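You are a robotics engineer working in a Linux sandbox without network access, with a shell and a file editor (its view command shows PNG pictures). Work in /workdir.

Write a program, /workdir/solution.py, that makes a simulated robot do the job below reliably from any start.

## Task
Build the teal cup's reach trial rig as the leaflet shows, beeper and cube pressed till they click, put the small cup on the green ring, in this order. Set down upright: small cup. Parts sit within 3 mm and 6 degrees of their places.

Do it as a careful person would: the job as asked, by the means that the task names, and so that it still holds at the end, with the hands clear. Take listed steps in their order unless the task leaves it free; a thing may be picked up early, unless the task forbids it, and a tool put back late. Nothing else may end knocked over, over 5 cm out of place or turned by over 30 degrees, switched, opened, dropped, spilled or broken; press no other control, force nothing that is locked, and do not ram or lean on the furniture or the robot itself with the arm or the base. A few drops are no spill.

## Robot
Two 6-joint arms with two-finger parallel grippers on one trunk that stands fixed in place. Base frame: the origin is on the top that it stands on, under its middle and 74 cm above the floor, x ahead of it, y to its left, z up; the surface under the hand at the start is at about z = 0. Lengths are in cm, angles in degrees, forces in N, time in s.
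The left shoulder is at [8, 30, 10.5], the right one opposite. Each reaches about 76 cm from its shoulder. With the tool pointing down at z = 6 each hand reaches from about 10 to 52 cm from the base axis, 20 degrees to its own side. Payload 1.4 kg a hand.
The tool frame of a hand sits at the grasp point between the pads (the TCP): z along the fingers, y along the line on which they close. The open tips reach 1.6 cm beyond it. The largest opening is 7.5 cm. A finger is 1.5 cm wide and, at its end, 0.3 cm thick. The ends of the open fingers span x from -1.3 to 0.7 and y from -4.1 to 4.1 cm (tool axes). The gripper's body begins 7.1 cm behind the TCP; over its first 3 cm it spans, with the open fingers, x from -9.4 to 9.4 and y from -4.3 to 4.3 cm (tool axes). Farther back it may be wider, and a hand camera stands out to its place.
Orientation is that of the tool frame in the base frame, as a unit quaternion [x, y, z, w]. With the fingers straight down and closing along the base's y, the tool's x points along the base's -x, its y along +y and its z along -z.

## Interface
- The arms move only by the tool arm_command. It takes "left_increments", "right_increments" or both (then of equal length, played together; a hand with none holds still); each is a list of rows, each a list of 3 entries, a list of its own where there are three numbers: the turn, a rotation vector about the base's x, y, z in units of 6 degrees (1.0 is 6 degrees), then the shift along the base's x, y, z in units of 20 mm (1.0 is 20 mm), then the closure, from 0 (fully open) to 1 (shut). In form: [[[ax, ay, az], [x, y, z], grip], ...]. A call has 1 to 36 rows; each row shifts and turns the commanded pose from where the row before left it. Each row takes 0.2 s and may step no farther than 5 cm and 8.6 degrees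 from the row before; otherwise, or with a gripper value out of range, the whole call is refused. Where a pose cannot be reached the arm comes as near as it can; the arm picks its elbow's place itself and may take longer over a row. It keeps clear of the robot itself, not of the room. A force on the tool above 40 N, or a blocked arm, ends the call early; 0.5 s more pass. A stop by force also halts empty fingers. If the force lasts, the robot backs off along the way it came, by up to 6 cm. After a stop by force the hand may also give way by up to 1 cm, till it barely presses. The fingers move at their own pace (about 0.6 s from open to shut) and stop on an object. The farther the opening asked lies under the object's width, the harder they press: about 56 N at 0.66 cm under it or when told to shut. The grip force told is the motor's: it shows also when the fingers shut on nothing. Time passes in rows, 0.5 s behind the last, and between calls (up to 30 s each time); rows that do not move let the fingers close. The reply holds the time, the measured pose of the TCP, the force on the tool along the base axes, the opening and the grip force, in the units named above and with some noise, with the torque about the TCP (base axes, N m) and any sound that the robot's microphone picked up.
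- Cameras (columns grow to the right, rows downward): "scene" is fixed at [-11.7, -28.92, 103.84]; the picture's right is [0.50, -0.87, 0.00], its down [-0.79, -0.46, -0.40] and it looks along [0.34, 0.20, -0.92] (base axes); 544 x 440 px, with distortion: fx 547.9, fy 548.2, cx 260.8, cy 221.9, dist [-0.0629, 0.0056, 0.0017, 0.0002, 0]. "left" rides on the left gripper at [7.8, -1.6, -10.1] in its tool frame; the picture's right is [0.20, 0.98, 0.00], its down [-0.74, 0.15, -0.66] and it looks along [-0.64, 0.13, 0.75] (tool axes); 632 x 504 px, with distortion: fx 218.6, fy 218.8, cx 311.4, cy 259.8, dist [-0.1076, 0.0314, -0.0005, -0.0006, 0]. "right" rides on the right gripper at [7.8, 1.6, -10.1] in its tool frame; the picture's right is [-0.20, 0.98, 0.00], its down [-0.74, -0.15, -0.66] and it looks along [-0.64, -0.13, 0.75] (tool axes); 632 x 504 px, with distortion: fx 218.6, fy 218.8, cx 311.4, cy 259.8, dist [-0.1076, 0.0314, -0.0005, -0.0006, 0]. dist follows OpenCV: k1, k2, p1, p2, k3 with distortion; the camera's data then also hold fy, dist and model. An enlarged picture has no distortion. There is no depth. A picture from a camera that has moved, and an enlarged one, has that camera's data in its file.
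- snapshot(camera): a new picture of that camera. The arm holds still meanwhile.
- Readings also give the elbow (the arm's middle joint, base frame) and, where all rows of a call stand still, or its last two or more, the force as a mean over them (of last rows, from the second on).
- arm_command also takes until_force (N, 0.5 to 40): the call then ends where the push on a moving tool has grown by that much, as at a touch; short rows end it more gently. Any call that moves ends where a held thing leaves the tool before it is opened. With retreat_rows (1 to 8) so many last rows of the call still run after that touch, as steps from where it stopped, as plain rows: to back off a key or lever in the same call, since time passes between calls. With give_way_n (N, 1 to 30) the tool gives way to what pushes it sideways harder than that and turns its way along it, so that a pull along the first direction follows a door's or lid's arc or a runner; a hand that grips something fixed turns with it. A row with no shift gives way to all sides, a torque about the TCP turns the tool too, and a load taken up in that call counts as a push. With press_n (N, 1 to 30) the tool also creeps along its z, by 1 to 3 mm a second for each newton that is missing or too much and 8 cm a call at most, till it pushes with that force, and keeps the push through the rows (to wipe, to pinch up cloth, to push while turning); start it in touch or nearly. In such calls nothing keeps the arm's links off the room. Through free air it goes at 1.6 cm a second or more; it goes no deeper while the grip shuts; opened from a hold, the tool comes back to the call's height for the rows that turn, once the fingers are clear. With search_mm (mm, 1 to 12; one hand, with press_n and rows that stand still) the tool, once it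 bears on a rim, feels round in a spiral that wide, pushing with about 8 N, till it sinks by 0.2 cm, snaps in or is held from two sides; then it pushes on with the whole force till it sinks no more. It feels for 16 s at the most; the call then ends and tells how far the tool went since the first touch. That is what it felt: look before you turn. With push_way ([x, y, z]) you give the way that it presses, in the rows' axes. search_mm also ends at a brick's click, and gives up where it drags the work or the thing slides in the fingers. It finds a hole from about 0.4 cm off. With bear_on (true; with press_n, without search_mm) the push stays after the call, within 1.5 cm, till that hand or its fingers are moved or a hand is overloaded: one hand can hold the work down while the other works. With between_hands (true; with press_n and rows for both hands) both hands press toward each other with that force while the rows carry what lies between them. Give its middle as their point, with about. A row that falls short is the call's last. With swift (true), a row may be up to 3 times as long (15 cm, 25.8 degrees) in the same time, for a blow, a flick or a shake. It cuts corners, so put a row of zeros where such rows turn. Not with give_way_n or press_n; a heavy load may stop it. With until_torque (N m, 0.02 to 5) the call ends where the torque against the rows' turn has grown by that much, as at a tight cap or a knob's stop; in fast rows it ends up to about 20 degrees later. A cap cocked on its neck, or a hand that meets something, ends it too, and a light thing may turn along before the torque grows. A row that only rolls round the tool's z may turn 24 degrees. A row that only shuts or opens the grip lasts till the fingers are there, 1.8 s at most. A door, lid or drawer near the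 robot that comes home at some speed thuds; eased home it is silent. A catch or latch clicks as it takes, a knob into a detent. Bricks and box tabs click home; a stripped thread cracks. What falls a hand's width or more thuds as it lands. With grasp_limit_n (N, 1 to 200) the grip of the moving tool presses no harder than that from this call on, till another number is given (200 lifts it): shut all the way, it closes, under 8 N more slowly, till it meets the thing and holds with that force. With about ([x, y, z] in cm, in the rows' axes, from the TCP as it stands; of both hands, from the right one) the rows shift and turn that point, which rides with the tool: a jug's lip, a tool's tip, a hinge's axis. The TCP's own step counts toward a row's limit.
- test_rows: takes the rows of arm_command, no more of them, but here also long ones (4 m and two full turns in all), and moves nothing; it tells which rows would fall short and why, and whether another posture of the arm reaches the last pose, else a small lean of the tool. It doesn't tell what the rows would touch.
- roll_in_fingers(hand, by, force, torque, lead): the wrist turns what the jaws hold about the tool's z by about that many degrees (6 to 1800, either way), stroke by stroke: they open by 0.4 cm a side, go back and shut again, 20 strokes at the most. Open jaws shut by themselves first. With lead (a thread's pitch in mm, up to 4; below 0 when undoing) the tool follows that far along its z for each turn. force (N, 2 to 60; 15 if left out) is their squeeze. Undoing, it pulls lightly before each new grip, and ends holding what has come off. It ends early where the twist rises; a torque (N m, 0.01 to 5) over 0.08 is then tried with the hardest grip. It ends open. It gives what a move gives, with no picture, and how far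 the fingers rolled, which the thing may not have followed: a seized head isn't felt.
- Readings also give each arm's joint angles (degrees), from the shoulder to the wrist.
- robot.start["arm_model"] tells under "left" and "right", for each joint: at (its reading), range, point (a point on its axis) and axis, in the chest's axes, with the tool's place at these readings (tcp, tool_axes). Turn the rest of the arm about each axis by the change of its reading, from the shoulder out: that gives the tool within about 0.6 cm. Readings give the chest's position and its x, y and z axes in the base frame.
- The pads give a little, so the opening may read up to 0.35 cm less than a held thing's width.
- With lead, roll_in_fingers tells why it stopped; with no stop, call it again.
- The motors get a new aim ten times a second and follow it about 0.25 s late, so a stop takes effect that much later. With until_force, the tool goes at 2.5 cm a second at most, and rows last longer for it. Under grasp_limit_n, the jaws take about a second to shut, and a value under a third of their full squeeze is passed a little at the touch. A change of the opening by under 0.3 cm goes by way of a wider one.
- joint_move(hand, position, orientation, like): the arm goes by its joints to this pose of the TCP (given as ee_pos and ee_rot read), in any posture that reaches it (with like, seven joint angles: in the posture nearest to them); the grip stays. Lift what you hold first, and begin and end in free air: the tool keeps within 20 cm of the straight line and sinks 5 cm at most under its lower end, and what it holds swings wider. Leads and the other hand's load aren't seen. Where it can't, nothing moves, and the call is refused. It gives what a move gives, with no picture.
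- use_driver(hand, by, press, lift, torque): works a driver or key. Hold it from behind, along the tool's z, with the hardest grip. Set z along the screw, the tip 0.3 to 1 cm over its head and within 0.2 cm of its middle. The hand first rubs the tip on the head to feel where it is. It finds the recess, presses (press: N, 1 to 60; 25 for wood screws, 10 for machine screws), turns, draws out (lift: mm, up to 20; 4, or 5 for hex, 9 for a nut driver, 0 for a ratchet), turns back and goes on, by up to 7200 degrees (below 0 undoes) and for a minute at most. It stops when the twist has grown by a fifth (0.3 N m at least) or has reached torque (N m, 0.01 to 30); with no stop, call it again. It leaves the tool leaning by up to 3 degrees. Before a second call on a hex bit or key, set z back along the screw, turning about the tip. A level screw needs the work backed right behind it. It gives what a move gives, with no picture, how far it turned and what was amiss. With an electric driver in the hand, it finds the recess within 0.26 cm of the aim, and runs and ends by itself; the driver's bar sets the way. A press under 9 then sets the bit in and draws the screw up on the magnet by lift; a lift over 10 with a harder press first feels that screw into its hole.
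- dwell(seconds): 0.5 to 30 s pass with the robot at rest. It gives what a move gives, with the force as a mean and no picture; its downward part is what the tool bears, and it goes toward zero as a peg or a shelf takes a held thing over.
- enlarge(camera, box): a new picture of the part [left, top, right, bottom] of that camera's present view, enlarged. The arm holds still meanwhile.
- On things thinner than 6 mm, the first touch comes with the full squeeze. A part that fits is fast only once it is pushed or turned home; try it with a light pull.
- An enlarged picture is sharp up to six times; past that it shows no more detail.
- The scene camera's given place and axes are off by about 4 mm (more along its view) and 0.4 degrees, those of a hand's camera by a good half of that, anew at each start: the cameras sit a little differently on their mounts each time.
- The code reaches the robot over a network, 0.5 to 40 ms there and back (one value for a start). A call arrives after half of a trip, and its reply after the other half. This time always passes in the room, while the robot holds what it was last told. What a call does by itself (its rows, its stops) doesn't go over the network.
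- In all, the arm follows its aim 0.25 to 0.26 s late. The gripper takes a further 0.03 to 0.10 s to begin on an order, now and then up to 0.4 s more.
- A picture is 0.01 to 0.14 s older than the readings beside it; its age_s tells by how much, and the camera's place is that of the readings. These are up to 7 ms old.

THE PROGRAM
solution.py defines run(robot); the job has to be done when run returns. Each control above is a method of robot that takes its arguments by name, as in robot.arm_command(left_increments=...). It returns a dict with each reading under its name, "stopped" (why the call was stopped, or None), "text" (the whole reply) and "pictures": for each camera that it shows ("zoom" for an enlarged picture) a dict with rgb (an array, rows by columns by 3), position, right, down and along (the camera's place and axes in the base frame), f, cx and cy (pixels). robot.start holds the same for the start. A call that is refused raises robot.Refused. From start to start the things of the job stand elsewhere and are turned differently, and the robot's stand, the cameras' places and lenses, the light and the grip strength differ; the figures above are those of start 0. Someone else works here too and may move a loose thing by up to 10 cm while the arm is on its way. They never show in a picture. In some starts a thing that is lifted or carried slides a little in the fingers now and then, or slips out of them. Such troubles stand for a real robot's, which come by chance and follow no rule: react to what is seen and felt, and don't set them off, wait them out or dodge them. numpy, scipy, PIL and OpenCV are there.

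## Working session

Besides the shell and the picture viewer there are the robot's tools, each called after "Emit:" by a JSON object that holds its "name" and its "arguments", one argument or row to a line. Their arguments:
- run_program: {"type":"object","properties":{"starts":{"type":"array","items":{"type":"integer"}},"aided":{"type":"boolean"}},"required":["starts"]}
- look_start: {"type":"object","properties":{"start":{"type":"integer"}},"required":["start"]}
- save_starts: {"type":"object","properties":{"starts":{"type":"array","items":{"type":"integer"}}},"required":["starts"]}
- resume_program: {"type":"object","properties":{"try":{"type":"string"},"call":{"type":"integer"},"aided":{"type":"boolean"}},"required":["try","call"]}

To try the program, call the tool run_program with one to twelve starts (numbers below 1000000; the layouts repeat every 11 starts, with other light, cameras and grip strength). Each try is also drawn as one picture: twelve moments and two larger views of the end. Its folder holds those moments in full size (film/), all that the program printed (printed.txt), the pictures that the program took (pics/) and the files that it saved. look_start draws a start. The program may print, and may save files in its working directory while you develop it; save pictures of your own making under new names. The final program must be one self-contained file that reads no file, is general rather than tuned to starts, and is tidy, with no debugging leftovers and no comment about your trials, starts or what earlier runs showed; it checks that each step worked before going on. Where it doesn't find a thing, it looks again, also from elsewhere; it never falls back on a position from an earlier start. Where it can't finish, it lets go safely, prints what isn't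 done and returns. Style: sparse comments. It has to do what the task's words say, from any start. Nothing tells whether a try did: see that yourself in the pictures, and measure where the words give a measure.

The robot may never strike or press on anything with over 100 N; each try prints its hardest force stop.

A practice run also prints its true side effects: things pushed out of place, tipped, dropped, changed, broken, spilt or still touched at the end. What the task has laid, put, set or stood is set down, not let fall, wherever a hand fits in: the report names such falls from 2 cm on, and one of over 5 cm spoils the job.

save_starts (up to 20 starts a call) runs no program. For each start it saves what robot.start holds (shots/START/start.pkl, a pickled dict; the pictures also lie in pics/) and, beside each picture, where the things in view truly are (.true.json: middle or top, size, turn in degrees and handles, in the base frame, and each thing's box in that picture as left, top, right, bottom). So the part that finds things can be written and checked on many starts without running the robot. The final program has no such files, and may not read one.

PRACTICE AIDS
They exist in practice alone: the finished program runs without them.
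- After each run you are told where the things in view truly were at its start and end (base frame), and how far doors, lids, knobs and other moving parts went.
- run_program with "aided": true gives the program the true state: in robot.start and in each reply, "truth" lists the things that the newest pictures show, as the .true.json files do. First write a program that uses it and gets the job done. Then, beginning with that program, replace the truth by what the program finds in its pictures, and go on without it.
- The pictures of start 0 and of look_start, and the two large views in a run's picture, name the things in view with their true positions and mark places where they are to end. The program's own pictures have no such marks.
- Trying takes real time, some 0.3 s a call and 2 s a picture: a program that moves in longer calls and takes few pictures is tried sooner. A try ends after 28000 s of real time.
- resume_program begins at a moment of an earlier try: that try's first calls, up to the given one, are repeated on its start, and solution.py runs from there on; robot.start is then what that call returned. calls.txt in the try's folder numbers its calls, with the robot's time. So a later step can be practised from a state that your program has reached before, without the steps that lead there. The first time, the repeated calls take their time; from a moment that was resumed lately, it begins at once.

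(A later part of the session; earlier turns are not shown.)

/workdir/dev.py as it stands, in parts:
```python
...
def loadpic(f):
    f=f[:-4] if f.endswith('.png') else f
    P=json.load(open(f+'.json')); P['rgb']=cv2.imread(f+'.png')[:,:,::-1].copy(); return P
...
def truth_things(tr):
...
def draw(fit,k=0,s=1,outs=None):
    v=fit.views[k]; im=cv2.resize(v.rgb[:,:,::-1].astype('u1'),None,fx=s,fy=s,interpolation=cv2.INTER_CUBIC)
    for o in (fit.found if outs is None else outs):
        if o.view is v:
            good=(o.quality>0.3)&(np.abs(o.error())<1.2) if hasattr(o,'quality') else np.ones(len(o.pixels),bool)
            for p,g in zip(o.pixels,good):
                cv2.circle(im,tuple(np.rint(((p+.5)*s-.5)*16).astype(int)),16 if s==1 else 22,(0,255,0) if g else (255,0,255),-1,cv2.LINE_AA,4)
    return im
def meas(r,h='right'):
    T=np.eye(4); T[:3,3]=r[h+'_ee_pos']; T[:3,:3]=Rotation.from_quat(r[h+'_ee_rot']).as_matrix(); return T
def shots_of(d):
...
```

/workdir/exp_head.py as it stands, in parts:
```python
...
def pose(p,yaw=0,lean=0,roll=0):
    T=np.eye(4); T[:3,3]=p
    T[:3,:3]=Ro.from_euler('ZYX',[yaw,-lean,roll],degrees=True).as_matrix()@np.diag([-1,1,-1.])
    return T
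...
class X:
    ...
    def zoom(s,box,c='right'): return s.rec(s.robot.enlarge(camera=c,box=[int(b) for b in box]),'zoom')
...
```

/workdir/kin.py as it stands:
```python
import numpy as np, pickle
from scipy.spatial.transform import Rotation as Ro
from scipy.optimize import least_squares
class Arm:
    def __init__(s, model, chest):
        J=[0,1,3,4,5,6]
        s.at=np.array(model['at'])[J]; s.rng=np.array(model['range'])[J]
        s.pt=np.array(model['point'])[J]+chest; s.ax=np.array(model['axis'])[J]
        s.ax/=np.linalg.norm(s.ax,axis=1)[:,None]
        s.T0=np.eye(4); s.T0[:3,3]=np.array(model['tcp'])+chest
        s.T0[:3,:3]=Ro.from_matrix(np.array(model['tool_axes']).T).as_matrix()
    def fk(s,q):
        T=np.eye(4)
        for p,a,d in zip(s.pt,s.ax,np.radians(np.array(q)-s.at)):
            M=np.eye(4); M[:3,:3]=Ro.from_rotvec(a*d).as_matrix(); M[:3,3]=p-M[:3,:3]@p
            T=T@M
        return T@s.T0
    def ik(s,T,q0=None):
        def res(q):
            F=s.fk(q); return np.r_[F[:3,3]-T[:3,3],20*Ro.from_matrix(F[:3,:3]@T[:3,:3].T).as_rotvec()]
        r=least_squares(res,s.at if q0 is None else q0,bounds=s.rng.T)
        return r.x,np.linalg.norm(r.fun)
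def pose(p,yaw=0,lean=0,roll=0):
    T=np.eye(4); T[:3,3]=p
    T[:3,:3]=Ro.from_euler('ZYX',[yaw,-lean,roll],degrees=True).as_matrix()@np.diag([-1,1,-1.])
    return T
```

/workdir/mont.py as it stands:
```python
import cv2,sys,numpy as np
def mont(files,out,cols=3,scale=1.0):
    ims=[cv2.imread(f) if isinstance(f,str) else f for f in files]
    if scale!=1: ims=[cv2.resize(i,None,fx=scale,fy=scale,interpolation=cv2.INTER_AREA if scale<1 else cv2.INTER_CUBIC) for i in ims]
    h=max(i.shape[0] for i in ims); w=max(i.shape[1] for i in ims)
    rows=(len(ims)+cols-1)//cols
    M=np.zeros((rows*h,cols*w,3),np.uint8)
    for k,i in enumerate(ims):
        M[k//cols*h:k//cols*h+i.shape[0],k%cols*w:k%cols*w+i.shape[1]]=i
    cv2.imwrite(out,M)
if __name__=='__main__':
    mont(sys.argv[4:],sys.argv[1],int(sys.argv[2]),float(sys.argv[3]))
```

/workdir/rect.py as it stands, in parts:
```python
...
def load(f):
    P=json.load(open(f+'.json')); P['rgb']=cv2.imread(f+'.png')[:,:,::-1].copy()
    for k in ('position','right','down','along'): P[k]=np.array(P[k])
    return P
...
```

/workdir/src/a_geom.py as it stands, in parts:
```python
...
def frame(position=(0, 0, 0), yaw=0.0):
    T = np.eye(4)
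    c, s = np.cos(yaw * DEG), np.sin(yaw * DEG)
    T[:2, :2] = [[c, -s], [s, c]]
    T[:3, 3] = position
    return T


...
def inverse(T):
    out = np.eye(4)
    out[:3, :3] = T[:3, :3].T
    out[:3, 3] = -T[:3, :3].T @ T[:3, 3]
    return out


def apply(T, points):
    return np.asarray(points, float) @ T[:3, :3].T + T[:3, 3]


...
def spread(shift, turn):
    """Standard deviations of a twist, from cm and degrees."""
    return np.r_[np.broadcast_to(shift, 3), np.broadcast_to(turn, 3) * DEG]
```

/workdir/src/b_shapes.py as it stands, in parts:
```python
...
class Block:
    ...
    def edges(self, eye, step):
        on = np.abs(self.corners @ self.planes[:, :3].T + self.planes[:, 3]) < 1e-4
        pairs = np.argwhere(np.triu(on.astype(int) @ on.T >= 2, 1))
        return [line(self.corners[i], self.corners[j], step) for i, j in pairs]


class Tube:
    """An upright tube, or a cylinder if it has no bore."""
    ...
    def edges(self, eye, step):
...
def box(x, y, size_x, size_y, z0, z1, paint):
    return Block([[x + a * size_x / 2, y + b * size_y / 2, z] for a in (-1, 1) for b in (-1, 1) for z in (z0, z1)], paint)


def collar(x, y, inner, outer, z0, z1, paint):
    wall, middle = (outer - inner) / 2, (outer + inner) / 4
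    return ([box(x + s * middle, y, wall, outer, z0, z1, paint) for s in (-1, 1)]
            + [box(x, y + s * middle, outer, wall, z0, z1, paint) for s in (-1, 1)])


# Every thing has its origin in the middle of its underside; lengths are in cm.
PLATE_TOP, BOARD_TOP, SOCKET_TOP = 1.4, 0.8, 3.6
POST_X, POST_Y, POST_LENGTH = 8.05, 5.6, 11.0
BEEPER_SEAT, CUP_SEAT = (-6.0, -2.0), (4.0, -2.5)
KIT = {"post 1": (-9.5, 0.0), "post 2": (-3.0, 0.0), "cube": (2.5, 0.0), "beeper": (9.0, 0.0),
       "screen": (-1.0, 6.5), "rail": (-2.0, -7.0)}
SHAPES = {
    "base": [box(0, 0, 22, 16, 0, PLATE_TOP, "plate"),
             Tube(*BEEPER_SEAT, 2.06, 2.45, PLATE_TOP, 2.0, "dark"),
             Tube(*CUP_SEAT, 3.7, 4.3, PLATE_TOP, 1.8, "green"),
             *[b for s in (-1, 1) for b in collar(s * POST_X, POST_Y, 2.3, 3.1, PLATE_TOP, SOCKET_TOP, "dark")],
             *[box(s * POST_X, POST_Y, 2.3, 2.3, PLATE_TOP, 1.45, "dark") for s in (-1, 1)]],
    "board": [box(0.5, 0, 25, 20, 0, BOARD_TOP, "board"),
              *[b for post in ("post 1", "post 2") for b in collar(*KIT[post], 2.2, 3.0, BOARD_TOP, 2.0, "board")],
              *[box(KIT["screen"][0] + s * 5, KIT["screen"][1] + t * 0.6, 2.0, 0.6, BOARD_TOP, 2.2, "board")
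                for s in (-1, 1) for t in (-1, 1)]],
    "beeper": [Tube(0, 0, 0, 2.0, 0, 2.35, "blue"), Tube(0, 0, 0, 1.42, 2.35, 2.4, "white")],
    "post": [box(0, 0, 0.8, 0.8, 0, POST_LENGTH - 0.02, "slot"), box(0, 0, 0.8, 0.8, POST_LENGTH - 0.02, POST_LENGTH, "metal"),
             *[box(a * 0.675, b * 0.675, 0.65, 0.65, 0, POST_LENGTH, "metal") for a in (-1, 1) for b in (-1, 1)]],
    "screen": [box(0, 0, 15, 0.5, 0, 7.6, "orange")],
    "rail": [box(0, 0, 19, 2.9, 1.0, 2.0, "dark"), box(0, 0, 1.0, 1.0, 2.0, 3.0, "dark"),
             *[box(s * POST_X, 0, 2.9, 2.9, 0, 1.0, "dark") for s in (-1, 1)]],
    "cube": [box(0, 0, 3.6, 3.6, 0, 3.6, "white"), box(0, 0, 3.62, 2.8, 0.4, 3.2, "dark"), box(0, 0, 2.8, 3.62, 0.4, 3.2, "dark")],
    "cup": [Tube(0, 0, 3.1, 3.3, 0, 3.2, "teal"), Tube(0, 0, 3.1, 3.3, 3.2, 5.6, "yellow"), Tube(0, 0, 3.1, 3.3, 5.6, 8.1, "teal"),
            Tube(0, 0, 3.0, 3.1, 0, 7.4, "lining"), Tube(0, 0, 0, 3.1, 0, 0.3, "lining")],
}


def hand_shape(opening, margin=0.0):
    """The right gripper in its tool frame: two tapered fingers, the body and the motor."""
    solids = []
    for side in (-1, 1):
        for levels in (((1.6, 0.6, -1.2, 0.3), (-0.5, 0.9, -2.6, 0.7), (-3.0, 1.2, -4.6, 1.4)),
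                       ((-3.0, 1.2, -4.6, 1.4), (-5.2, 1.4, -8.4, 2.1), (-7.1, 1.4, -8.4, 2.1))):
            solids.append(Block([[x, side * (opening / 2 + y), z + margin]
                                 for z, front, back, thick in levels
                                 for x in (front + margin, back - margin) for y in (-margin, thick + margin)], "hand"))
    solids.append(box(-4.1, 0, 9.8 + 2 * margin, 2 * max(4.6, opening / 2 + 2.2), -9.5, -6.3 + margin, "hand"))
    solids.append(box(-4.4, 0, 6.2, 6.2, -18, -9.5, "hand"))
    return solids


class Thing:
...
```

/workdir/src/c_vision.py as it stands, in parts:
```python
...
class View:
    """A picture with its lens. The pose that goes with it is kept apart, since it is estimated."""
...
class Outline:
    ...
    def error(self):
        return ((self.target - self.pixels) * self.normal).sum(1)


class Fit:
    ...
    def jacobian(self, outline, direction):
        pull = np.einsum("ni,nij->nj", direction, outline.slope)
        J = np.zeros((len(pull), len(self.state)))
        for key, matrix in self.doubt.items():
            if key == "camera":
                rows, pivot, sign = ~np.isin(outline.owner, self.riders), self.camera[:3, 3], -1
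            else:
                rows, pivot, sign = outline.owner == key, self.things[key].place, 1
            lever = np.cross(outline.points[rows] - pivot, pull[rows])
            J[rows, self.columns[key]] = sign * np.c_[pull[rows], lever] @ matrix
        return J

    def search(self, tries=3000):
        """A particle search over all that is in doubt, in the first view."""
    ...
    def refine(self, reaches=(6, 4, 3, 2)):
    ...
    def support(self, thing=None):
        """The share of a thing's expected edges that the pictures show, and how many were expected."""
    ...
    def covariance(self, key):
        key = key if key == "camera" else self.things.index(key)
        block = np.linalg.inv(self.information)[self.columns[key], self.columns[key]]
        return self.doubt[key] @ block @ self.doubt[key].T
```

View /workdir/tmp/a.png

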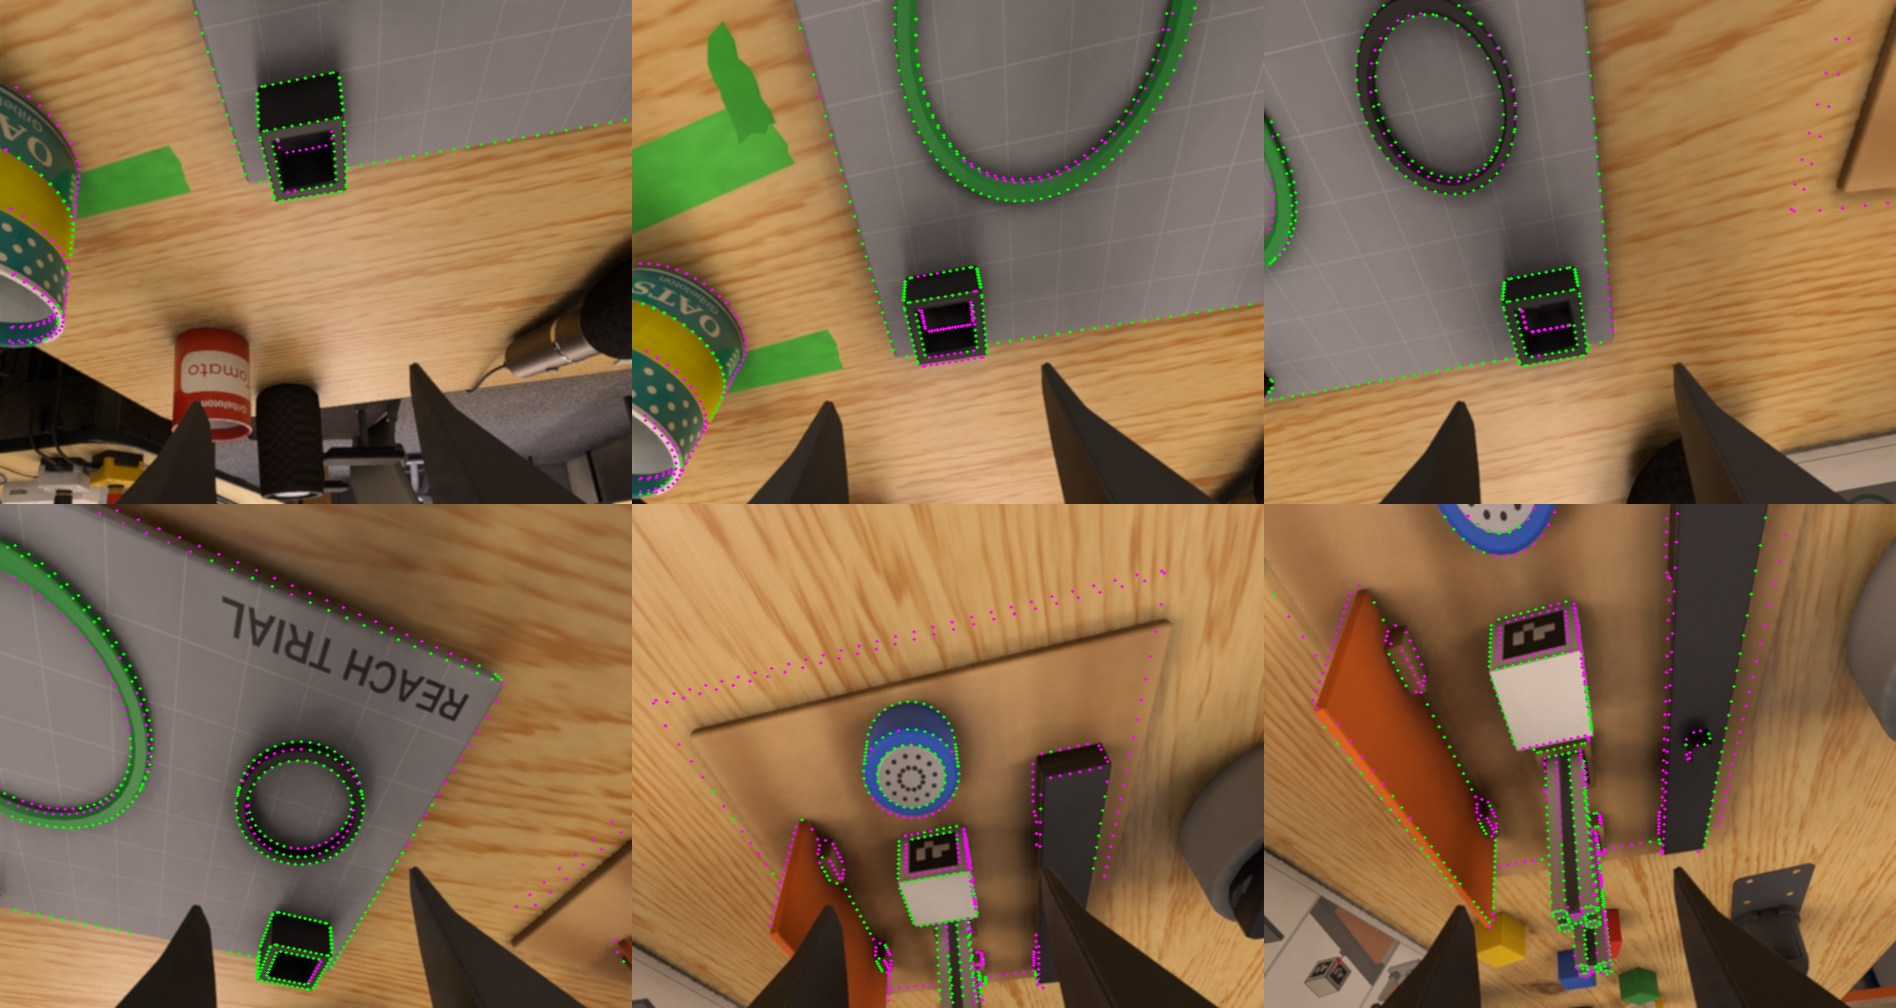

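```bash
cd /workdir; cat > dims.py <<'E'
from dev import *
import dev
from scipy.spatial import cKDTree
D=dict(pw=22,pd=16,pt=1.4,bx=-6,by=-2,bi=2.06,bo=2.45,bt=2.0,gx=4,gy=-2.5,gi=3.7,go=4.3,gt=1.8,sx=8.05,sy=5.6,si=2.3,so=3.1,st=3.6,
 Bx=0,By=0,Bw=25,Bd=19,hi=2.2,ho=3.0,ht=2.0,cx=4.8,cl=2.0,cy=.6,cw=.6,ct=2.2,er=2.0,eh=2.35,ew=1.42,
 pc=.8,po=2.0,pi=.7,pl=11,sl=15,sw=.5,sh=7.6,rl=19,rw=2.9,r0=1.0,r1=2.0,rs=1.0,r2=3.0,rc=2.9,ku=3.6,kh=3.6,km=2.8,k0=.4,k1=3.2,ur=3.3,ui=3.1,u0=3.2,u1=5.6,u2=8.1,ul=7.4)
if os.path.exists('dims.json'): D.update(json.load(open('dims.json')))
KIT.update({"post 1": (-8.5, 0.0), "post 2": (-2.0, 0.0), "cube": (3.5, 0.0), "beeper": (10.0, 0.0),"screen": (0.0, 6.5), "rail": (-1.0, -7.0)})
def build(D,kind):
    d=type('d',(),D)
    if kind=='base': return [box(0,0,d.pw,d.pd,0,d.pt,'plate'),Tube(d.bx,d.by,d.bi,d.bo,d.pt,d.bt,'dark'),Tube(d.gx,d.gy,d.gi,d.go,d.pt,d.gt,'green'),*[b for s in(-1,1) for b in collar(s*d.sx,d.sy,d.si,d.so,d.pt,d.st,'dark')],*[box(s*d.sx,d.sy,d.si,d.si,d.pt,d.pt+.05,'dark') for s in(-1,1)]]
    if kind=='board': return [box(d.Bx,d.By,d.Bw,d.Bd,0,.8,'board'),*[b for p in('post 1','post 2') for b in collar(*KIT[p],d.hi,d.ho,.8,d.ht,'board')],*[box(s*d.cx,6.5+t*d.cy,d.cl,d.cw,.8,d.ct,'board') for s in(-1,1) for t in(-1,1)]]
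    if kind=='beeper': return [Tube(0,0,0,d.er,0,d.eh,'blue'),Tube(0,0,0,d.ew,d.eh,d.eh+.02,'white')]
    if kind=='post': return [box(0,0,d.pc,d.pc,0,d.pl-.02,'slot'),box(0,0,d.pc,d.pc,d.pl-.02,d.pl,'metal'),*[box(a*(d.po+d.pi)/4,b*(d.po+d.pi)/4,(d.po-d.pi)/2,(d.po-d.pi)/2,0,d.pl,'metal') for a in(-1,1) for b in(-1,1)]]
    if kind=='screen': return [box(0,0,d.sl,d.sw,0,d.sh,'orange')]
    if kind=='rail': return [box(0,0,d.rl,d.rw,d.r0,d.r1,'dark'),box(0,0,d.rs,d.rs,d.r1,d.r2,'dark'),*[box(s*(d.rl-d.rc)/2,0,d.rc,d.rw,0,d.r0,'dark') for s in(-1,1)]]
    if kind=='cube': return [box(0,0,d.ku,d.ku,0,d.kh,'white'),box(0,0,d.ku+.02,d.km,d.k0,d.k1,'dark'),box(0,0,d.km,d.ku+.02,d.k0,d.k1,'dark')]
    if kind=='cup': return [Tube(0,0,d.ui,d.ur,0,d.u0,'teal'),Tube(0,0,d.ui,d.ur,d.u0,d.u1,'yellow'),Tube(0,0,d.ui,d.ur,d.u1,d.u2,'teal'),Tube(0,0,d.ui-.1,d.ui,0,d.ul,'lining'),Tube(0,0,0,d.ui,0,.3,'lining')]
keys=list(D)
data=[]
for d in ['runs/007_start5','runs/007_start1','runs/007_start14']:
    st,sh=shots_of(d)
    for s in sh: data.append(dict(views=s['views'],truth=st['truth'],cam=None,hand=meas(s['r']),skip=['beeper'] if '14' in d else []))
for d,n in [('runs/004_start10',10),('runs/004_start7',7),('runs/004_start2',2)]:
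    tr=json.load(open(f'shots/{n}/pics/000_scene.true.json'))['things']
    data.append(dict(views=[View(loadpic(f)) for f in sorted(glob.glob(d+'/pics/*zoom.png'))],truth=tr,cam=None,hand=None,skip=[]))
def full(solids,eye,step): return np.vstack([e[0] for s in solids for e in s.edges(eye,step)])
for it in range(int(sys.argv[1])):
    for k in SHAPES: SHAPES[k]=build(D,k)
    pert={k:{} for k in SHAPES}
    for kind in SHAPES:
        c0=np.vstack([s.corners for s in SHAPES[kind]]); b0=[getattr(s,'bore',0) for s in SHAPES[kind]]
        for j,key in enumerate(keys):
            sol=build({**D,key:D[key]+1e-4},kind)
            if np.abs(np.vstack([s.corners for s in sol])-c0).max()>0 or b0!=[getattr(s,'bore',0) for s in sol]: pert[kind][j]=sol
    H=np.zeros((len(keys),)*2); g=np.zeros(len(keys)); sup=[]
    for s in data:
        th=truth_things(s['truth']); th={k:v for k,v in th.items() if k not in s['skip']}; used=list(th.values())
        hand=[Thing('hand',s['hand'],hand_shape(7.5,0.3))] if s['hand'] is not None else []
        things=used+hand
        if s['cam'] is None:
            f=Fit(s['views'],s['views'][0].told,things,used,{'camera':spread(.7,2.5) if hand else spread(.4,.4)},hand).search().refine(); s['cam']=f.camera
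            if hand: s['hand']=hand[0].pose
        f=Fit(s['views'],s['cam'],things,used,{'camera':spread(.7,2.5),**{t:spread([.1,.1,0],[0,0,1]) for t in used}},hand).refine((5,3) if it<2 else (3,2))
        sup.append(f.support()[0])
        n=len(f.state); A=np.zeros((n+len(keys),)*2); A[:n,:n]=np.eye(n); b=np.zeros(n+len(keys)); b[:n]=-f.state
        for o in f.found:
            J=f.jacobian(o,o.normal); e=o.error(); pull=np.einsum('ni,nij->nj',o.normal,o.slope); K=np.zeros((len(e),len(keys)))
            for k in np.unique(o.owner):
                t=things[k]; rows=o.owner==k
                t0=Thing(t.name,f.first[k]); 
                eye=apply(inverse(t.pose),f.camera[:3,3]); step=.1
                P0=full(t.solids,eye,step); T0=np.vstack([e_[1] for s_ in t.solids for e_ in s_.edges(eye,step)])
                dd,idx=cKDTree(P0).query(o.local[rows])
                for j,sol in pert[t.kind].items():
                    key=(t.kind,j)
                    P1=full(sol,eye,step)
                    if len(P1)!=len(P0): continue
                    K[rows,j]=(((P1-P0)[idx]/1e-4)@t.pose[:3,:3].T*pull[rows]).sum(1)
            w=.5*o.weight*o.quality/(1+(e/(1.5 if it<2 else 1.0))**2)**1.5
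            JJ=np.c_[J,K]; A+=JJ.T@(JJ*w[:,None]); b+=JJ.T@(w*e)
        S=A[n:,:n]@np.linalg.inv(A[:n,:n]); H+=A[n:,n:]-S@A[:n,n:]; g+=b[n:]-S@b[:n]
    pr=np.array([1e6 if k in('gx','gy','pl','pt') else 20. for k in keys])
    dx=np.linalg.solve(H+np.diag(pr),g); sd=np.sqrt(np.diag(np.linalg.inv(H+np.diag(pr))))
    for k,x in zip(keys,dx): D[k]=round(D[k]+float(x)*1.3,3)+0.0001
    print(it,np.mean(sup),' '.join(f'{k}={D[k]:.2f}({s_:.3f})' for k,s_ in zip(keys,sd)),flush=True)
    json.dump(D,open('dims.json','w'))
E
time timeout 560 python3 dims.py 2
```

```text
0 0.691448096804052 pw=21.96(0.009) pd=15.93(0.007) pt=1.40(0.001) bx=-6.02(0.004) by=-1.98(0.003) bi=2.06(0.002) bo=2.45(0.002) bt=2.00(0.008) gx=4.00(0.001) gy=-2.50(0.001) gi=3.71(0.002) go=4.31(0.002) gt=1.78(0.007) sx=8.02(0.003) sy=5.52(0.004) si=2.24(0.008) so=3.06(0.003) st=3.61(0.006) Bx=-0.01(0.007) By=0.08(0.028) Bw=25.01(0.015) Bd=18.85(0.054) hi=2.31(0.014) ho=3.01(0.009) ht=2.02(0.012) cx=4.87(0.017) cl=1.96(0.029) cy=0.65(0.016) cw=0.71(0.022) ct=2.26(0.030) er=1.97(0.003) eh=2.32(0.011) ew=1.40(0.002) pc=0.81(0.006) po=2.00(0.224) pi=0.66(0.004) pl=11.00(0.001) sl=14.92(0.012) sw=0.42(0.008) sh=7.57(0.013) rl=18.96(0.013) rw=2.85(0.007) r0=1.06(0.053) r1=1.76(0.020) rs=0.97(0.014) r2=2.98(0.048) rc=2.90(0.025) ku=3.63(0.004) kh=3.57(0.011) km=2.53(0.013) k0=0.48(0.012) k1=2.99(0.016) ur=3.29(0.005) ui=3.10(0.006) u0=3.08(0.021) u1=5.70(0.022) u2=8.03(0.020) ul=7.05(0.026)
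1 0.7482876835905861 pw=21.93(0.009) pd=15.90(0.007) pt=1.40(0.001) bx=-6.01(0.004) by=-1.98(0.003) bi=2.06(0.002) bo=2.44(0.002) bt=2.00(0.008) gx=4.00(0.001) gy=-2.49(0.001) gi=3.71(0.002) go=4.30(0.002) gt=1.78(0.007) sx=8.01(0.003) sy=5.52(0.004) si=2.21(0.008) so=3.06(0.003) st=3.61(0.006) Bx=-0.01(0.006) By=0.17(0.023) Bw=24.97(0.012) Bd=18.68(0.045) hi=2.35(0.010) ho=3.02(0.008) ht=2.02(0.011) cx=4.92(0.013) cl=1.96(0.021) cy=0.67(0.013) cw=0.79(0.015) ct=2.31(0.024) er=1.96(0.003) eh=2.33(0.011) ew=1.39(0.002) pc=0.80(0.006) po=1.96(0.003) pi=0.64(0.004) pl=11.00(0.001) sl=14.92(0.011) sw=0.42(0.006) sh=7.55(0.011) rl=18.93(0.012) rw=2.85(0.005) r0=1.07(0.025) r1=1.79(0.014) rs=0.95(0.012) r2=3.01(0.027) rc=2.89(0.023) ku=3.62(0.003) kh=3.57(0.010) km=2.57(0.007) k0=0.47(0.011) k1=3.02(0.011) ur=3.30(0.004) ui=3.10(0.007) u0=3.04(0.017) u1=5.68(0.016) u2=7.99(0.018) ul=7.00(0.019)
real	3m17.451s
user	3m57.123s
sys	0m3.510s
```

```bash
cd /workdir; export OMP_NUM_THREADS=1 OPENBLAS_NUM_THREADS=1; python3 - <<'E'
import json
D=json.load(open('dims.json')); D.update(By=.4,Bd=18.2,km=2.6,k0=.5,k1=3.1,cl=2.0,cx=5,cw=.8,cy=.7,ct=2.4)
json.dump(D,open('dims.json','w'))
E
cat >> dims.py <<'E'
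ims=[]
for k in SHAPES: SHAPES[k]=build(D,k)
for i in (11,12,17,31,32,51):
    s=data[i]; th=truth_things(s['truth']); used=list(th.values()); hand=[Thing('hand',s['hand'],hand_shape(7.5,0.3))]
    f=Fit(s['views'],s['cam'],used+hand,used,{'camera':spread(.7,2.5),**{t:spread([.1,.1,0],[0,0,1]) for t in used}},hand).refine((3,2))
    ims.append(draw(f,1))
mont(ims,'tmp/a.png',3)
E
time timeout 570 python3 dims.py 3
```

```text
0 0.753688084260057 pw=21.93(0.009) pd=15.90(0.007) pt=1.40(0.001) bx=-6.01(0.004) by=-1.98(0.003) bi=2.06(0.002) bo=2.44(0.002) bt=2.00(0.008) gx=4.00(0.001) gy=-2.49(0.001) gi=3.71(0.002) go=4.30(0.002) gt=1.78(0.007) sx=8.01(0.003) sy=5.52(0.004) si=2.20(0.008) so=3.06(0.003) st=3.61(0.005) Bx=-0.00(0.006) By=0.42(0.013) Bw=24.97(0.012) Bd=18.14(0.025) hi=2.36(0.009) ho=3.03(0.007) ht=2.02(0.011) cx=5.00(0.007) cl=1.95(0.013) cy=0.71(0.009) cw=0.79(0.012) ct=2.38(0.017) er=1.96(0.003) eh=2.33(0.011) ew=1.39(0.002) pc=0.80(0.005) po=1.96(0.003) pi=0.64(0.004) pl=11.00(0.001) sl=14.92(0.011) sw=0.42(0.006) sh=7.55(0.011) rl=18.93(0.012) rw=2.85(0.005) r0=1.07(0.024) r1=1.79(0.014) rs=0.95(0.012) r2=3.01(0.027) rc=2.89(0.023) ku=3.62(0.003) kh=3.57(0.010) km=2.55(0.007) k0=0.47(0.012) k1=3.00(0.012) ur=3.30(0.004) ui=3.11(0.007) u0=3.03(0.017) u1=5.67(0.016) u2=7.98(0.017) ul=6.98(0.018)
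1 0.755386836739378 pw=21.92(0.009) pd=15.90(0.007) pt=1.40(0.001) bx=-6.01(0.004) by=-1.98(0.003) bi=2.06(0.002) bo=2.44(0.002) bt=2.00(0.008) gx=4.00(0.001) gy=-2.49(0.001) gi=3.71(0.002) go=4.30(0.002) gt=1.78(0.007) sx=8.01(0.003) sy=5.52(0.004) si=2.20(0.008) so=3.06(0.002) st=3.61(0.005) Bx=-0.00(0.006) By=0.44(0.011) Bw=24.96(0.012) Bd=18.10(0.022) hi=2.37(0.009) ho=3.03(0.007) ht=2.03(0.010) cx=5.00(0.007) cl=1.95(0.012) cy=0.71(0.009) cw=0.79(0.012) ct=2.38(0.017) er=1.96(0.003) eh=2.33(0.011) ew=1.39(0.002) pc=0.80(0.006) po=1.95(0.003) pi=0.64(0.004) pl=11.00(0.001) sl=14.92(0.011) sw=0.42(0.006) sh=7.55(0.011) rl=18.93(0.012) rw=2.85(0.005) r0=1.07(0.024) r1=1.79(0.014) rs=0.95(0.012) r2=3.01(0.027) rc=2.89(0.023) ku=3.62(0.003) kh=3.57(0.010) km=2.56(0.007) k0=0.47(0.011) k1=3.01(0.011) ur=3.30(0.004) ui=3.11(0.007) u0=3.03(0.017) u1=5.67(0.016) u2=7.96(0.017) ul=6.97(0.018)
2 0.7514808892934939 pw=21.92(0.009) pd=15.89(0.008) pt=1.40(0.001) bx=-6.01(0.004) by=-1.98(0.003) bi=2.06(0.002) bo=2.44(0.002) bt=1.99(0.008) gx=4.00(0.001) gy=-2.49(0.001) gi=3.71(0.002) go=4.30(0.002) gt=1.78(0.008) sx=8.01(0.003) sy=5.52(0.004) si=2.19(0.009) so=3.06(0.003) st=3.60(0.006) Bx=-0.00(0.006) By=0.44(0.012) Bw=24.96(0.013) Bd=18.08(0.023) hi=2.37(0.009) ho=3.03(0.007) ht=2.02(0.011) cx=5.00(0.007) cl=1.95(0.013) cy=0.71(0.010) cw=0.79(0.013) ct=2.38(0.018) er=1.96(0.003) eh=2.34(0.011) ew=1.39(0.002) pc=0.80(0.006) po=1.96(0.003) pi=0.64(0.004) pl=11.00(0.001) sl=14.92(0.011) sw=0.42(0.006) sh=7.55(0.012) rl=18.93(0.012) rw=2.85(0.006) r0=1.07(0.025) r1=1.79(0.014) rs=0.95(0.012) r2=3.01(0.028) rc=2.89(0.023) ku=3.62(0.003) kh=3.57(0.010) km=2.56(0.007) k0=0.47(0.012) k1=3.02(0.011) ur=3.29(0.005) ui=3.11(0.008) u0=3.05(0.018) u1=5.68(0.017) u2=7.97(0.019) ul=6.98(0.020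)
real	3m58.678s
user	3m55.389s
sys	0m3.249s
```

View /workdir/tmp/a.png

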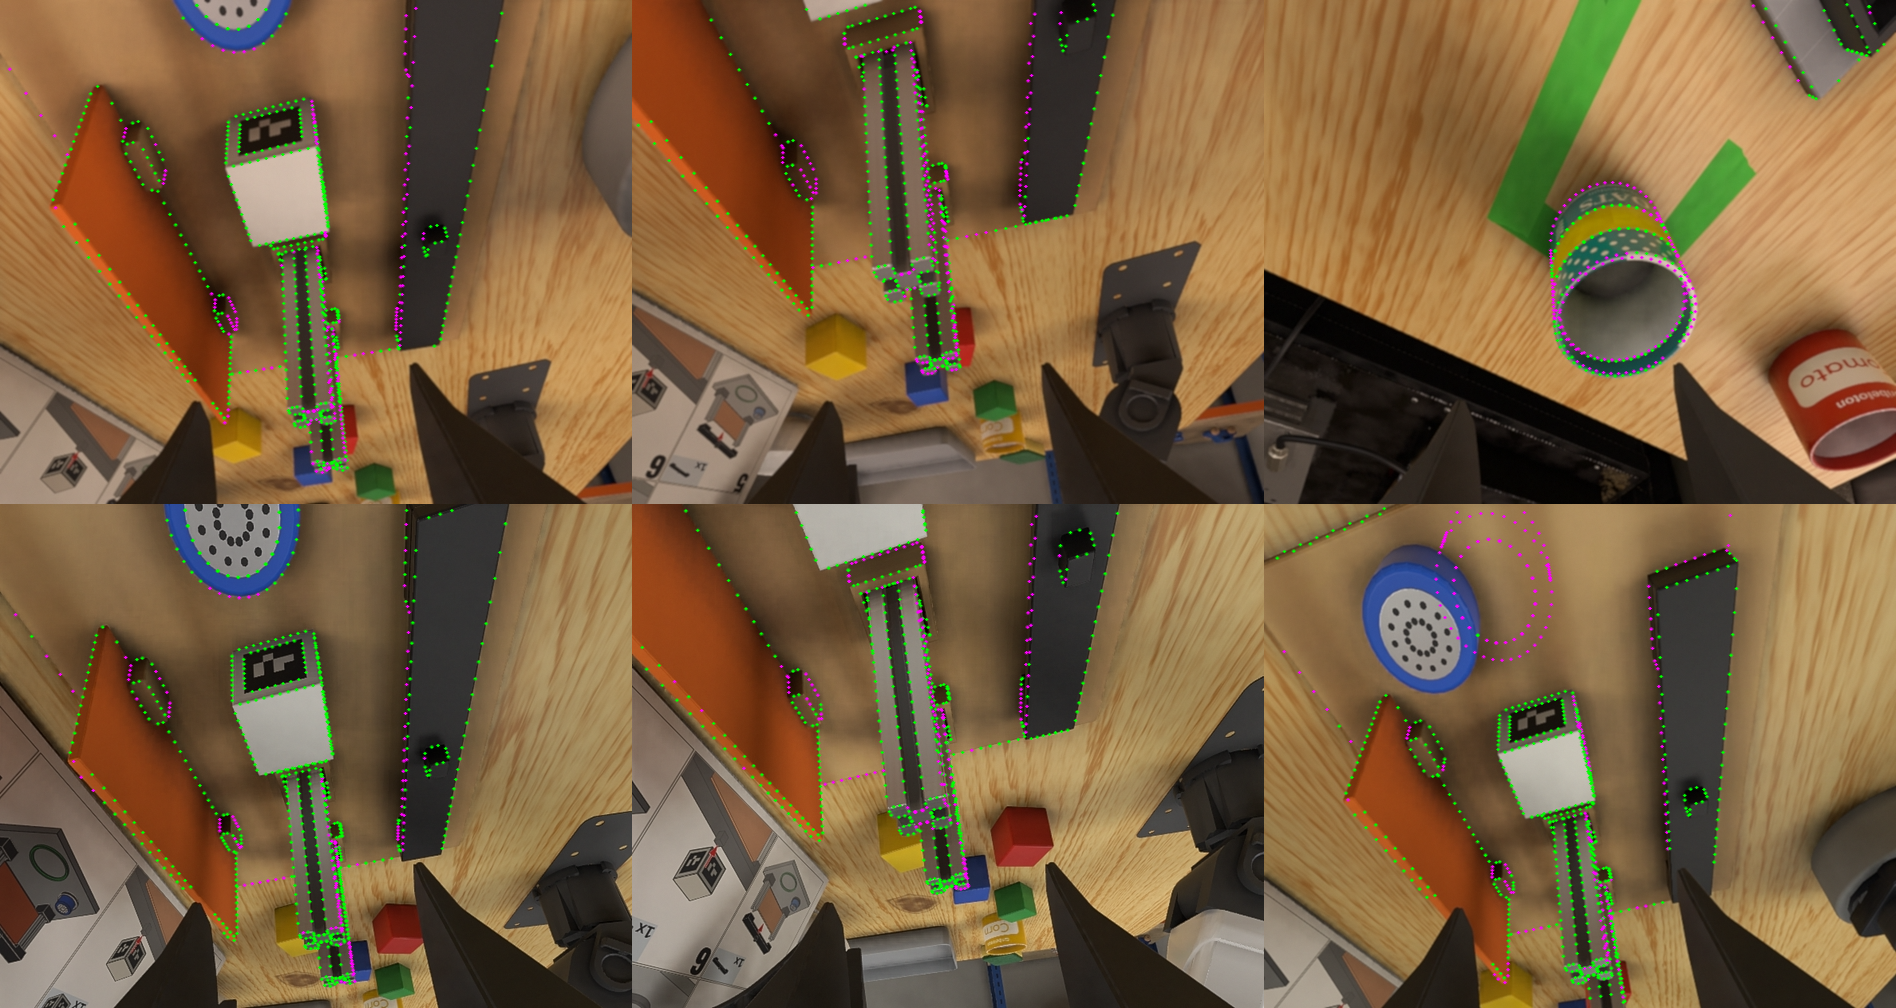

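```bash
cd /workdir; python3 - <<'E'
s=open('src/b_shapes.py').read()
a=s.index('# Every thing has its origin'); b=s.index('def hand_shape')
s=s[:a]+'''# Every thing has its origin in the middle of its underside; lengths are in cm.
PLATE_TOP, BOARD_TOP, SOCKET_TOP = 1.4, 0.8, 3.6
POST_X, POST_Y, POST_LENGTH = 8.0, 5.5, 11.0
BEEPER_SEAT, CUP_SEAT = (-6.0, -2.0), (4.0, -2.5)
KIT = {"post 1": (-8.5, -0.5), "post 2": (-2.0, -0.5), "cube": (3.5, -0.5), "beeper": (10.0, -0.5),
       "screen": (0.0, 6.0), "rail": (-1.0, -7.5)}
SHAPES = {
    "base": [box(0, 0, 21.92, 15.9, 0, PLATE_TOP, "plate"),
             Tube(*BEEPER_SEAT, 2.06, 2.44, PLATE_TOP, 2.0, "dark"),
             Tube(*CUP_SEAT, 3.71, 4.3, PLATE_TOP, 1.78, "green"),
             *[b for s in (-1, 1) for b in collar(s * POST_X, POST_Y, 2.2, 3.06, PLATE_TOP, SOCKET_TOP, "dark")],
             *[box(s * POST_X, POST_Y, 2.2, 2.2, PLATE_TOP, 1.45, "dark") for s in (-1, 1)]],
    "board": [box(0, 0, 24.96, 18.0, 0, BOARD_TOP, "board"),
              *[b for post in ("post 1", "post 2") for b in collar(*KIT[post], 2.36, 3.02, BOARD_TOP, 2.0, "board")],
              *[box(s * 5, KIT["screen"][1] + t * 0.7, 1.95, 0.8, BOARD_TOP, 2.4, "board") for s in (-1, 1) for t in (-1, 1)]],
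    "beeper": [Tube(0, 0, 0, 1.96, 0, 2.34, "blue"), Tube(0, 0, 0, 1.39, 2.34, 2.37, "white")],
    "post": [box(0, 0, 0.8, 0.8, 0, POST_LENGTH - 0.02, "slot"), box(0, 0, 0.8, 0.8, POST_LENGTH - 0.02, POST_LENGTH, "metal"),
             *[box(a * 0.65, b * 0.65, 0.66, 0.66, 0, POST_LENGTH, "metal") for a in (-1, 1) for b in (-1, 1)]],
    "screen": [box(0, 0, 14.93, 0.43, 0.02, 7.56, "orange")],
    "rail": [box(0, 0, 18.93, 2.85, 1.03, 1.8, "dark"), box(0, 0, 0.95, 0.95, 1.8, 3.0, "dark"),
             *[box(s * 8.025, 0, 2.88, 2.85, 0, 1.03, "dark") for s in (-1, 1)]],
    "cube": [box(0, 0, 3.6, 3.6, 0, 3.58, "white"), box(0, 0, 3.62, 2.56, 0.48, 3.04, "dark"), box(0, 0, 2.56, 3.62, 0.48, 3.04, "dark")],
    "cup": [Tube(0, 0, 3.1, 3.3, 0, 3.05, "teal"), Tube(0, 0, 3.1, 3.3, 3.05, 5.68, "yellow"), Tube(0, 0, 3.1, 3.3, 5.68, 8.0, "teal"),
            Tube(0, 0, 3.0, 3.1, 0, 7.0, "lining"), Tube(0, 0, 0, 3.1, 0, 0.3, "lining")],
}


'''+s[b:]
open('src/b_shapes.py','w').write(s)
E
cat > t2.py <<'E'
from dev import *
from kin import Arm
out={}
for d in ['runs/007_start5','runs/007_start1','runs/007_start14','runs/007_start22']:
    st,sh=shots_of(d); th=truth_things(st['truth']); A=Arm(st['arm_model']['right'],np.array(st['chest position'])); rows=[]
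    used=[t for k,t in th.items() if k!='cup' and not(k=='beeper' and '14' in d)]
    for s in sh:
        if '22' in d:
            b=[t for t in s['truth'] if t['name']=='trial base']
            if b: th['base'].pose=frame([*b[0]['centre'][:2],0],b[0]['yaw'])
        M=meas(s['r']); hand=Thing('hand',M,hand_shape(7.5,0.3)); things=list(th.values())+[hand]
        f=Fit(s['views'],s['views'][0].told,things,used,{'camera':spread(.7,2.5)},[hand]).search().refine()
        q=np.array(s['r']['right_joint angles'])[[0,1,3,4,5,6]]
        qr,_=A.ik(M,q); qt,e=A.ik(hand.pose,q); qc,_=A.ik(s['cmd'],q)
        print(q,'true-read',qt-qr,'read-cmd',qr-qc,'fk',qr-q,round(f.support()[0],2))
        rows.append(dict(q=q,qr=qr,qc=qc,M=M,told=s['views'][0].told,cam=f.camera,cov=f.covariance('camera'),sup=f.support()[0],onbase=f.support(th['base'])[1]>0.5*f.support()[1]))
    out[d]=(st,rows); print()
pickle.dump(out,open('tmp/calib.pkl','wb'))
E
OMP_NUM_THREADS=1 python3 t2.py | cut -c1-190 | head -43
```

```text
[-12.6  -4.1 100.2  83.6  89.9  -8.5] true-read [-0.43 -3.47  1.8  -2.16 -0.85 -2.6 ] read-cmd [ 0.2   0.64 -0.99  0.01 -0.06  0.32] fk [-0.04 -0.08  0.1  -0.05  0.03 -0.02] 0.85
[-15.1 -18.1  98.   81.8  86.7 -10.4] true-read [-0.52 -2.63  0.31 -0.99 -0.61 -2.83] read-cmd [0.49 0.57 0.33 0.43 0.74 0.62] fk [-0.01  0.01 -0.02  0.02  0.09  0.1 ] 0.82
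[-37.3 -20.7 121.4  53.5  74.3 -29.6] true-read [-4.2  -4.36  1.74 -0.91 -3.4  -5.87] read-cmd [ 0.55 -0.33 -0.46  0.42  0.5   0.52] fk [-0.01 -0.04  0.01 -0.15  0.03 -0.04] 0.91
[-28.2   3.9 108.6  67.3  89.5 -24.2] true-read [-2.31 -4.31  3.44 -3.61 -1.64 -4.38] read-cmd [-0.21 -0.6   0.7  -0.26 -0.46 -0.19] fk [-0.02  0.03  0.02 -0.    0.04 -0.01] 0.86
[  5.   -0.2 112.9  67.1  89.2   8.9] true-read [ 0.26 -5.06  3.46 -2.99 -1.14 -2.03] read-cmd [-0.04  0.01  0.09 -0.31 -0.78 -0.14] fk [-0.06  0.02  0.02 -0.04  0.01 -0.06] 0.82
[  9.2 -28.3 126.3  52.6  96.2  11.4] true-read [ 1.37 -5.38  1.73 -0.53 -0.22 -1.04] read-cmd [-0.3   0.29 -0.62  0.32 -0.54 -0.36] fk [-0.11 -0.02  0.09  0.01 -0.09 -0.12] 0.83
[  9.  -18.9 132.8  62.7  90.2 -14.4] true-read [ 0.59 -5.43  2.19 -1.28 -0.83 -1.34] read-cmd [-0.75 -0.98 -1.65 -0.71  0.3   1.82] fk [ 0.03 -0.05  0.11  0.    0.1  -0.01] 0.72
[ -3.3 -10.5 105.   84.7  88.1 -87. ] true-read [-1.44 -3.42  1.59 -2.25 -1.58 -3.73] read-cmd [-1.    1.02 -1.94  0.12 -1.95  1.34] fk [-0.12  0.07 -0.01 -0.05 -0.05 -0.09] 0.81
[-13.   -9.  103.2  87.1  75.4 -96.7] true-read [-2.23 -3.02  1.53 -2.06 -1.43 -4.58] read-cmd [ 4.28  0.69 -1.92 -0.99  4.65  6.92] fk [-0.    0.03  0.06 -0.09  0.07 -0.01] 0.78
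[ -0.8 -11.  114.1  74.7  65.4 -84.3] true-read [-1.4  -4.14  2.15 -2.04 -1.07 -3.45] read-cmd [ 3.96  0.96 -2.38 -1.17  5.47  6.61] fk [-0.06  0.04 -0.01  0.05  0.07 -0.03] 0.8
[ 59.1  -9.5 117.6  62.6  86.5 -20.5] true-read [ 3.07 -2.89  1.41 -2.74 -0.22  1.07] read-cmd [ 0.22  4.41 -4.    4.21  2.37  1.89] fk [ 0.   -0.02  0.08  0.01  0.04 -0.02] 0.62
[ 61.8  -4.7 105.2  60.9  84.5 -17. ] true-read [ 2.62 -2.76  1.72 -3.25  0.29  0.33] read-cmd [-0.1   4.76 -5.41  5.74  2.87  1.33] fk [ 0.04  0.05 -0.03  0.03  0.03  0.01] 0.58
[ 63.5  -1.9 100.5  53.   82.1 -14. ] true-read [ 2.36 -2.26  1.44 -3.2   0.54 -0.11] read-cmd [-0.28  4.54 -6.14  6.81  2.31  1.03] fk [-0.03 -0.01  0.04 -0.03 -0.14 -0.09] 0.56
[ 72.7   0.2  93.2  61.3 107.5  34. ] true-read [ 3.32 -0.35 -0.89 -0.84  0.5   1.17] read-cmd [-3.04  3.74 -5.45  4.93 -3.51  0.79] fk [-0.06 -0.14  0.19 -0.18  0.    0.04] 0.59
[75.8 -3.6 98.1 60.5 88.7 -2.7] true-read [ 3.1  -1.15  0.26 -2.68  0.73  0.64] read-cmd [-1.04  5.66 -7.06  6.21  1.29  1.7 ] fk [ 0.02 -0.01  0.04 -0.1   0.02 -0.05] 0.62
[ 65.7  -9.4 105.9  70.   97.7  29.3] true-read [ 4.35 -1.52  0.21 -1.93  0.07  2.02] read-cmd [-2.66  5.64 -5.69  3.72 -2.55 -0.5 ] fk [ 0.01 -0.04 -0.01 -0.04  0.    0.  ] 0.61
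[-29.9 -27.  116.1  77.4  84.5 -22.6] true-read [-2.32 -3.16  0.37 -0.73 -1.59 -4.84] read-cmd [ 5.93  4.01 -2.34  2.05  4.89  7.6 ] fk [-0.05 -0.03  0.11 -0.02 -0.02 -0.11] 0.79
[-56.2  14.2  81.5  78.7  89.4  -9.6] true-read [-0.02 -1.53  0.25 -1.96  1.4  -2.7 ] read-cmd [ 2.16  4.2  -5.56  5.65  1.64  3.45] fk [ 0.01  0.09 -0.04  0.11 -0.06 -0.1 ] 0.71
[-17.5  -7.9 102.5  80.9  93.3  33.3] true-read [-1.02 -2.62  1.06 -1.72 -1.4  -3.33] read-cmd [-0.69  5.88 -5.3   3.38 -2.02  1.44] fk [-0.08  0.02 -0.09  0.04 -0.02 -0.14] 0.83
[-11.6   0.4  97.   87.   91.7  -4.8] true-read [-0.62 -3.38  2.11 -2.64 -0.79 -2.53] read-cmd [ 1.17  5.26 -4.3   3.42  1.79  4.01] fk [-0.07  0.03 -0.01 -0.04  0.09 -0.03] 0.86

[23.7  2.  94.8 83.3 89.6  7.5] true-read [-0.42 -0.98  0.43 -0.42 -0.53  0.68] read-cmd [-0.18  0.63 -0.5   0.   -0.39 -0.39] fk [ 0.04 -0.03 -0.05  0.09  0.01  0.03] 0.82
[ 25.7 -12.2  93.8  80.1  92.9   9.1] true-read [-0.28 -0.93  0.19 -0.05 -0.53  0.78] read-cmd [-0.39  0.7   0.14  0.47 -0.55 -0.45] fk [-0.01 -0.09  0.03 -0.06 -0.02 -0.07] 0.76
[  4.7 -22.2 123.3  49.5  84.6  -9.4] true-read [-0.38 -2.41  1.17 -0.36 -0.56  0.53] read-cmd [ 0.24 -0.03 -0.09  0.35  0.37  0.67] fk [-0.02  0.05  0.01  0.07  0.02  0.02] 0.85
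[  7.7   5.4 107.   67.6  89.4  -8.5] true-read [-0.66 -1.66  1.11 -1.05 -0.62  0.33] read-cmd [-0.14 -0.52  0.61 -0.08 -0.57 -0.35] fk [ 0.05  0.02 -0.08  0.06  0.03  0.03] 0.84
[ 37.3   9.6 102.1  68.1  89.2  21. ] true-read [-0.08 -1.4   1.2  -0.97 -0.14  1.01] read-cmd [-0.67 -0.68  0.76 -0.43 -0.86 -1.  ] fk [-0.08 -0.07  0.06 -0.14 -0.06 -0.11] 0.75
[ 45.7 -14.5 117.7  50.7 104.   26.3] true-read [ 0.6  -1.38  0.88 -0.18  0.3   1.34] read-cmd [-0.27  0.73 -0.68  0.58 -0.48 -0.24] fk [-0.    0.09 -0.03  0.08 -0.02 -0.01] 0.74
[ 45.8  -5.7 124.1  60.5  90.2   0.7] true-read [ 0.08 -1.86  1.27 -0.91  0.05  1.01] read-cmd [-0.22 -0.79 -0.19 -0.16  0.24  0.74] fk [-0.02 -0.06 -0.01  0.02  0.04  0.05] 0.79
[ 34.4  -2.6  99.3  83.2  90.2 -71.3] true-read [-0.16 -0.33 -0.07 -0.34 -0.9   0.54] read-cmd [ 0.06 -0.24  0.35 -0.21  0.33  0.21] fk [ 0.13 -0.05  0.01  0.02  0.13 -0.03] 0.86
[ 21.3  -4.8  99.8  83.1  70.6 -84.4] true-read [-0.66 -0.29 -0.02 -0.17 -0.95  0.08] read-cmd [ 0.03  0.7  -0.91  0.24  0.51  0.01] fk [-0.03  0.06 -0.07  0.02  0.   -0.01] 0.81
[ 32.5  -6.1 110.9  65.8  61.8 -71.4] true-read [-0.73 -0.89  0.48 -0.31 -0.62  0.31] read-cmd [-0.11 -0.09 -0.86  0.91  0.36 -0.37] fk [-0.07 -0.   -0.07  0.08 -0.08 -0.04] 0.76
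[ 49.1  20.6  84.6  63.9  79.5 -44.3] true-read [-0.36 -1.47  1.79 -1.48 -0.42  0.72] read-cmd [ 0.1  -0.82  0.89 -0.28  0.05 -0.22] fk [-0.08 -0.02  0.02 -0.03 -0.01 -0.01] 0.74
[ 52.3  24.7  71.4  64.8  74.2 -39.2] true-read [-0.15 -1.47  1.88 -1.37  0.04  0.9 ] read-cmd [-0.08 -0.88  1.5  -0.5   0.54 -0.42] fk [ 0.03 -0.05  0.11 -0.08  0.05 -0.03] 0.7
[ 54.7  27.8  64.6  59.6  69.2 -34. ] true-read [-0.08 -1.58  2.39 -1.66  0.26  1.01] read-cmd [ 0.01 -0.5   0.39  0.5   0.53 -0.11] fk [ 0.04 -0.05  0.09 -0.12  0.04  0.07] 0.64
[62.2 23.1 69.  54.2 97.4 10.6] true-read [ 0.31 -1.03  1.5  -0.77  0.34  1.05] read-cmd [-0.29  0.74 -0.21  0.07 -0.36 -0.62] fk [-0.01  0.06 -0.15  0.13 -0.08 -0.11] 0.65
[ 61.5  19.7  73.6  61.4  74.7 -28.5] true-read [ 0.46 -1.03  1.54 -1.11  0.34  1.11] read-cmd [-0.17  0.98 -0.65  0.41  0.18  0.08] fk [ 0.03  0.01 -0.09  0.1  -0.01 -0.12] 0.73
[54.4 16.  80.7 63.4 91.5  4.4] true-read [ 0.48 -1.87  2.43 -1.68  0.01  0.92] read-cmd [ 0.42  0.77 -0.81  0.02 -0.25 -0.39] fk [-0.01  0.02 -0.11  0.04 -0.06 -0.12] 0.72
[ 15.2 -29.5 117.5  71.3  89.8  -0.6] true-read [-0.26 -1.54  0.38 -0.13 -0.44  0.64] read-cmd [-0.26  1.03 -1.03 -0.59 -0.07 -0.01] fk [-0.16  0.08 -0.04  0.07 -0.11 -0.07] 0.75
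[-25.5   1.4  96.8  72.1  92.9  18.5] true-read [-0.19  0.14  0.01  0.1  -0.23  0.07] read-cmd [ 0.34 -0.32  0.57 -0.5  -0.41 -0.41] fk [-0.05  0.05 -0.08 -0.01 -0.05 -0.08] 0.5
[ 22.1  -8.1 103.1  78.6  97.3  50.6] true-read [ 0.17 -0.92  0.24 -0.05 -0.24  1.29] read-cmd [-0.45 -0.38  0.32 -0.15 -0.51 -0.61] fk [ 0.08 -0.04 -0.03  0.01  0.02 -0.02] 0.85
[23.6  1.3 95.7 83.2 90.3  8.2] true-read [-0.31 -1.16  0.53 -0.57 -0.34  0.96] read-cmd [-0.31 -0.06  0.42 -0.15  0.3   0.29] fk [ 0.01 -0.02 -0.03  0.05 -0.    0.  ] 0.83

[-34.5   7.   89.6  84.1  90.  -17. ] true-read [-0.28  0.3  -0.43  0.73 -0.2   2.47] read-cmd [ 0.28  0.52 -0.15  0.25  0.04  0.66] fk [ 0.08 -0.06  0.08 -0.11  0.04 -0.05] 0.9
```

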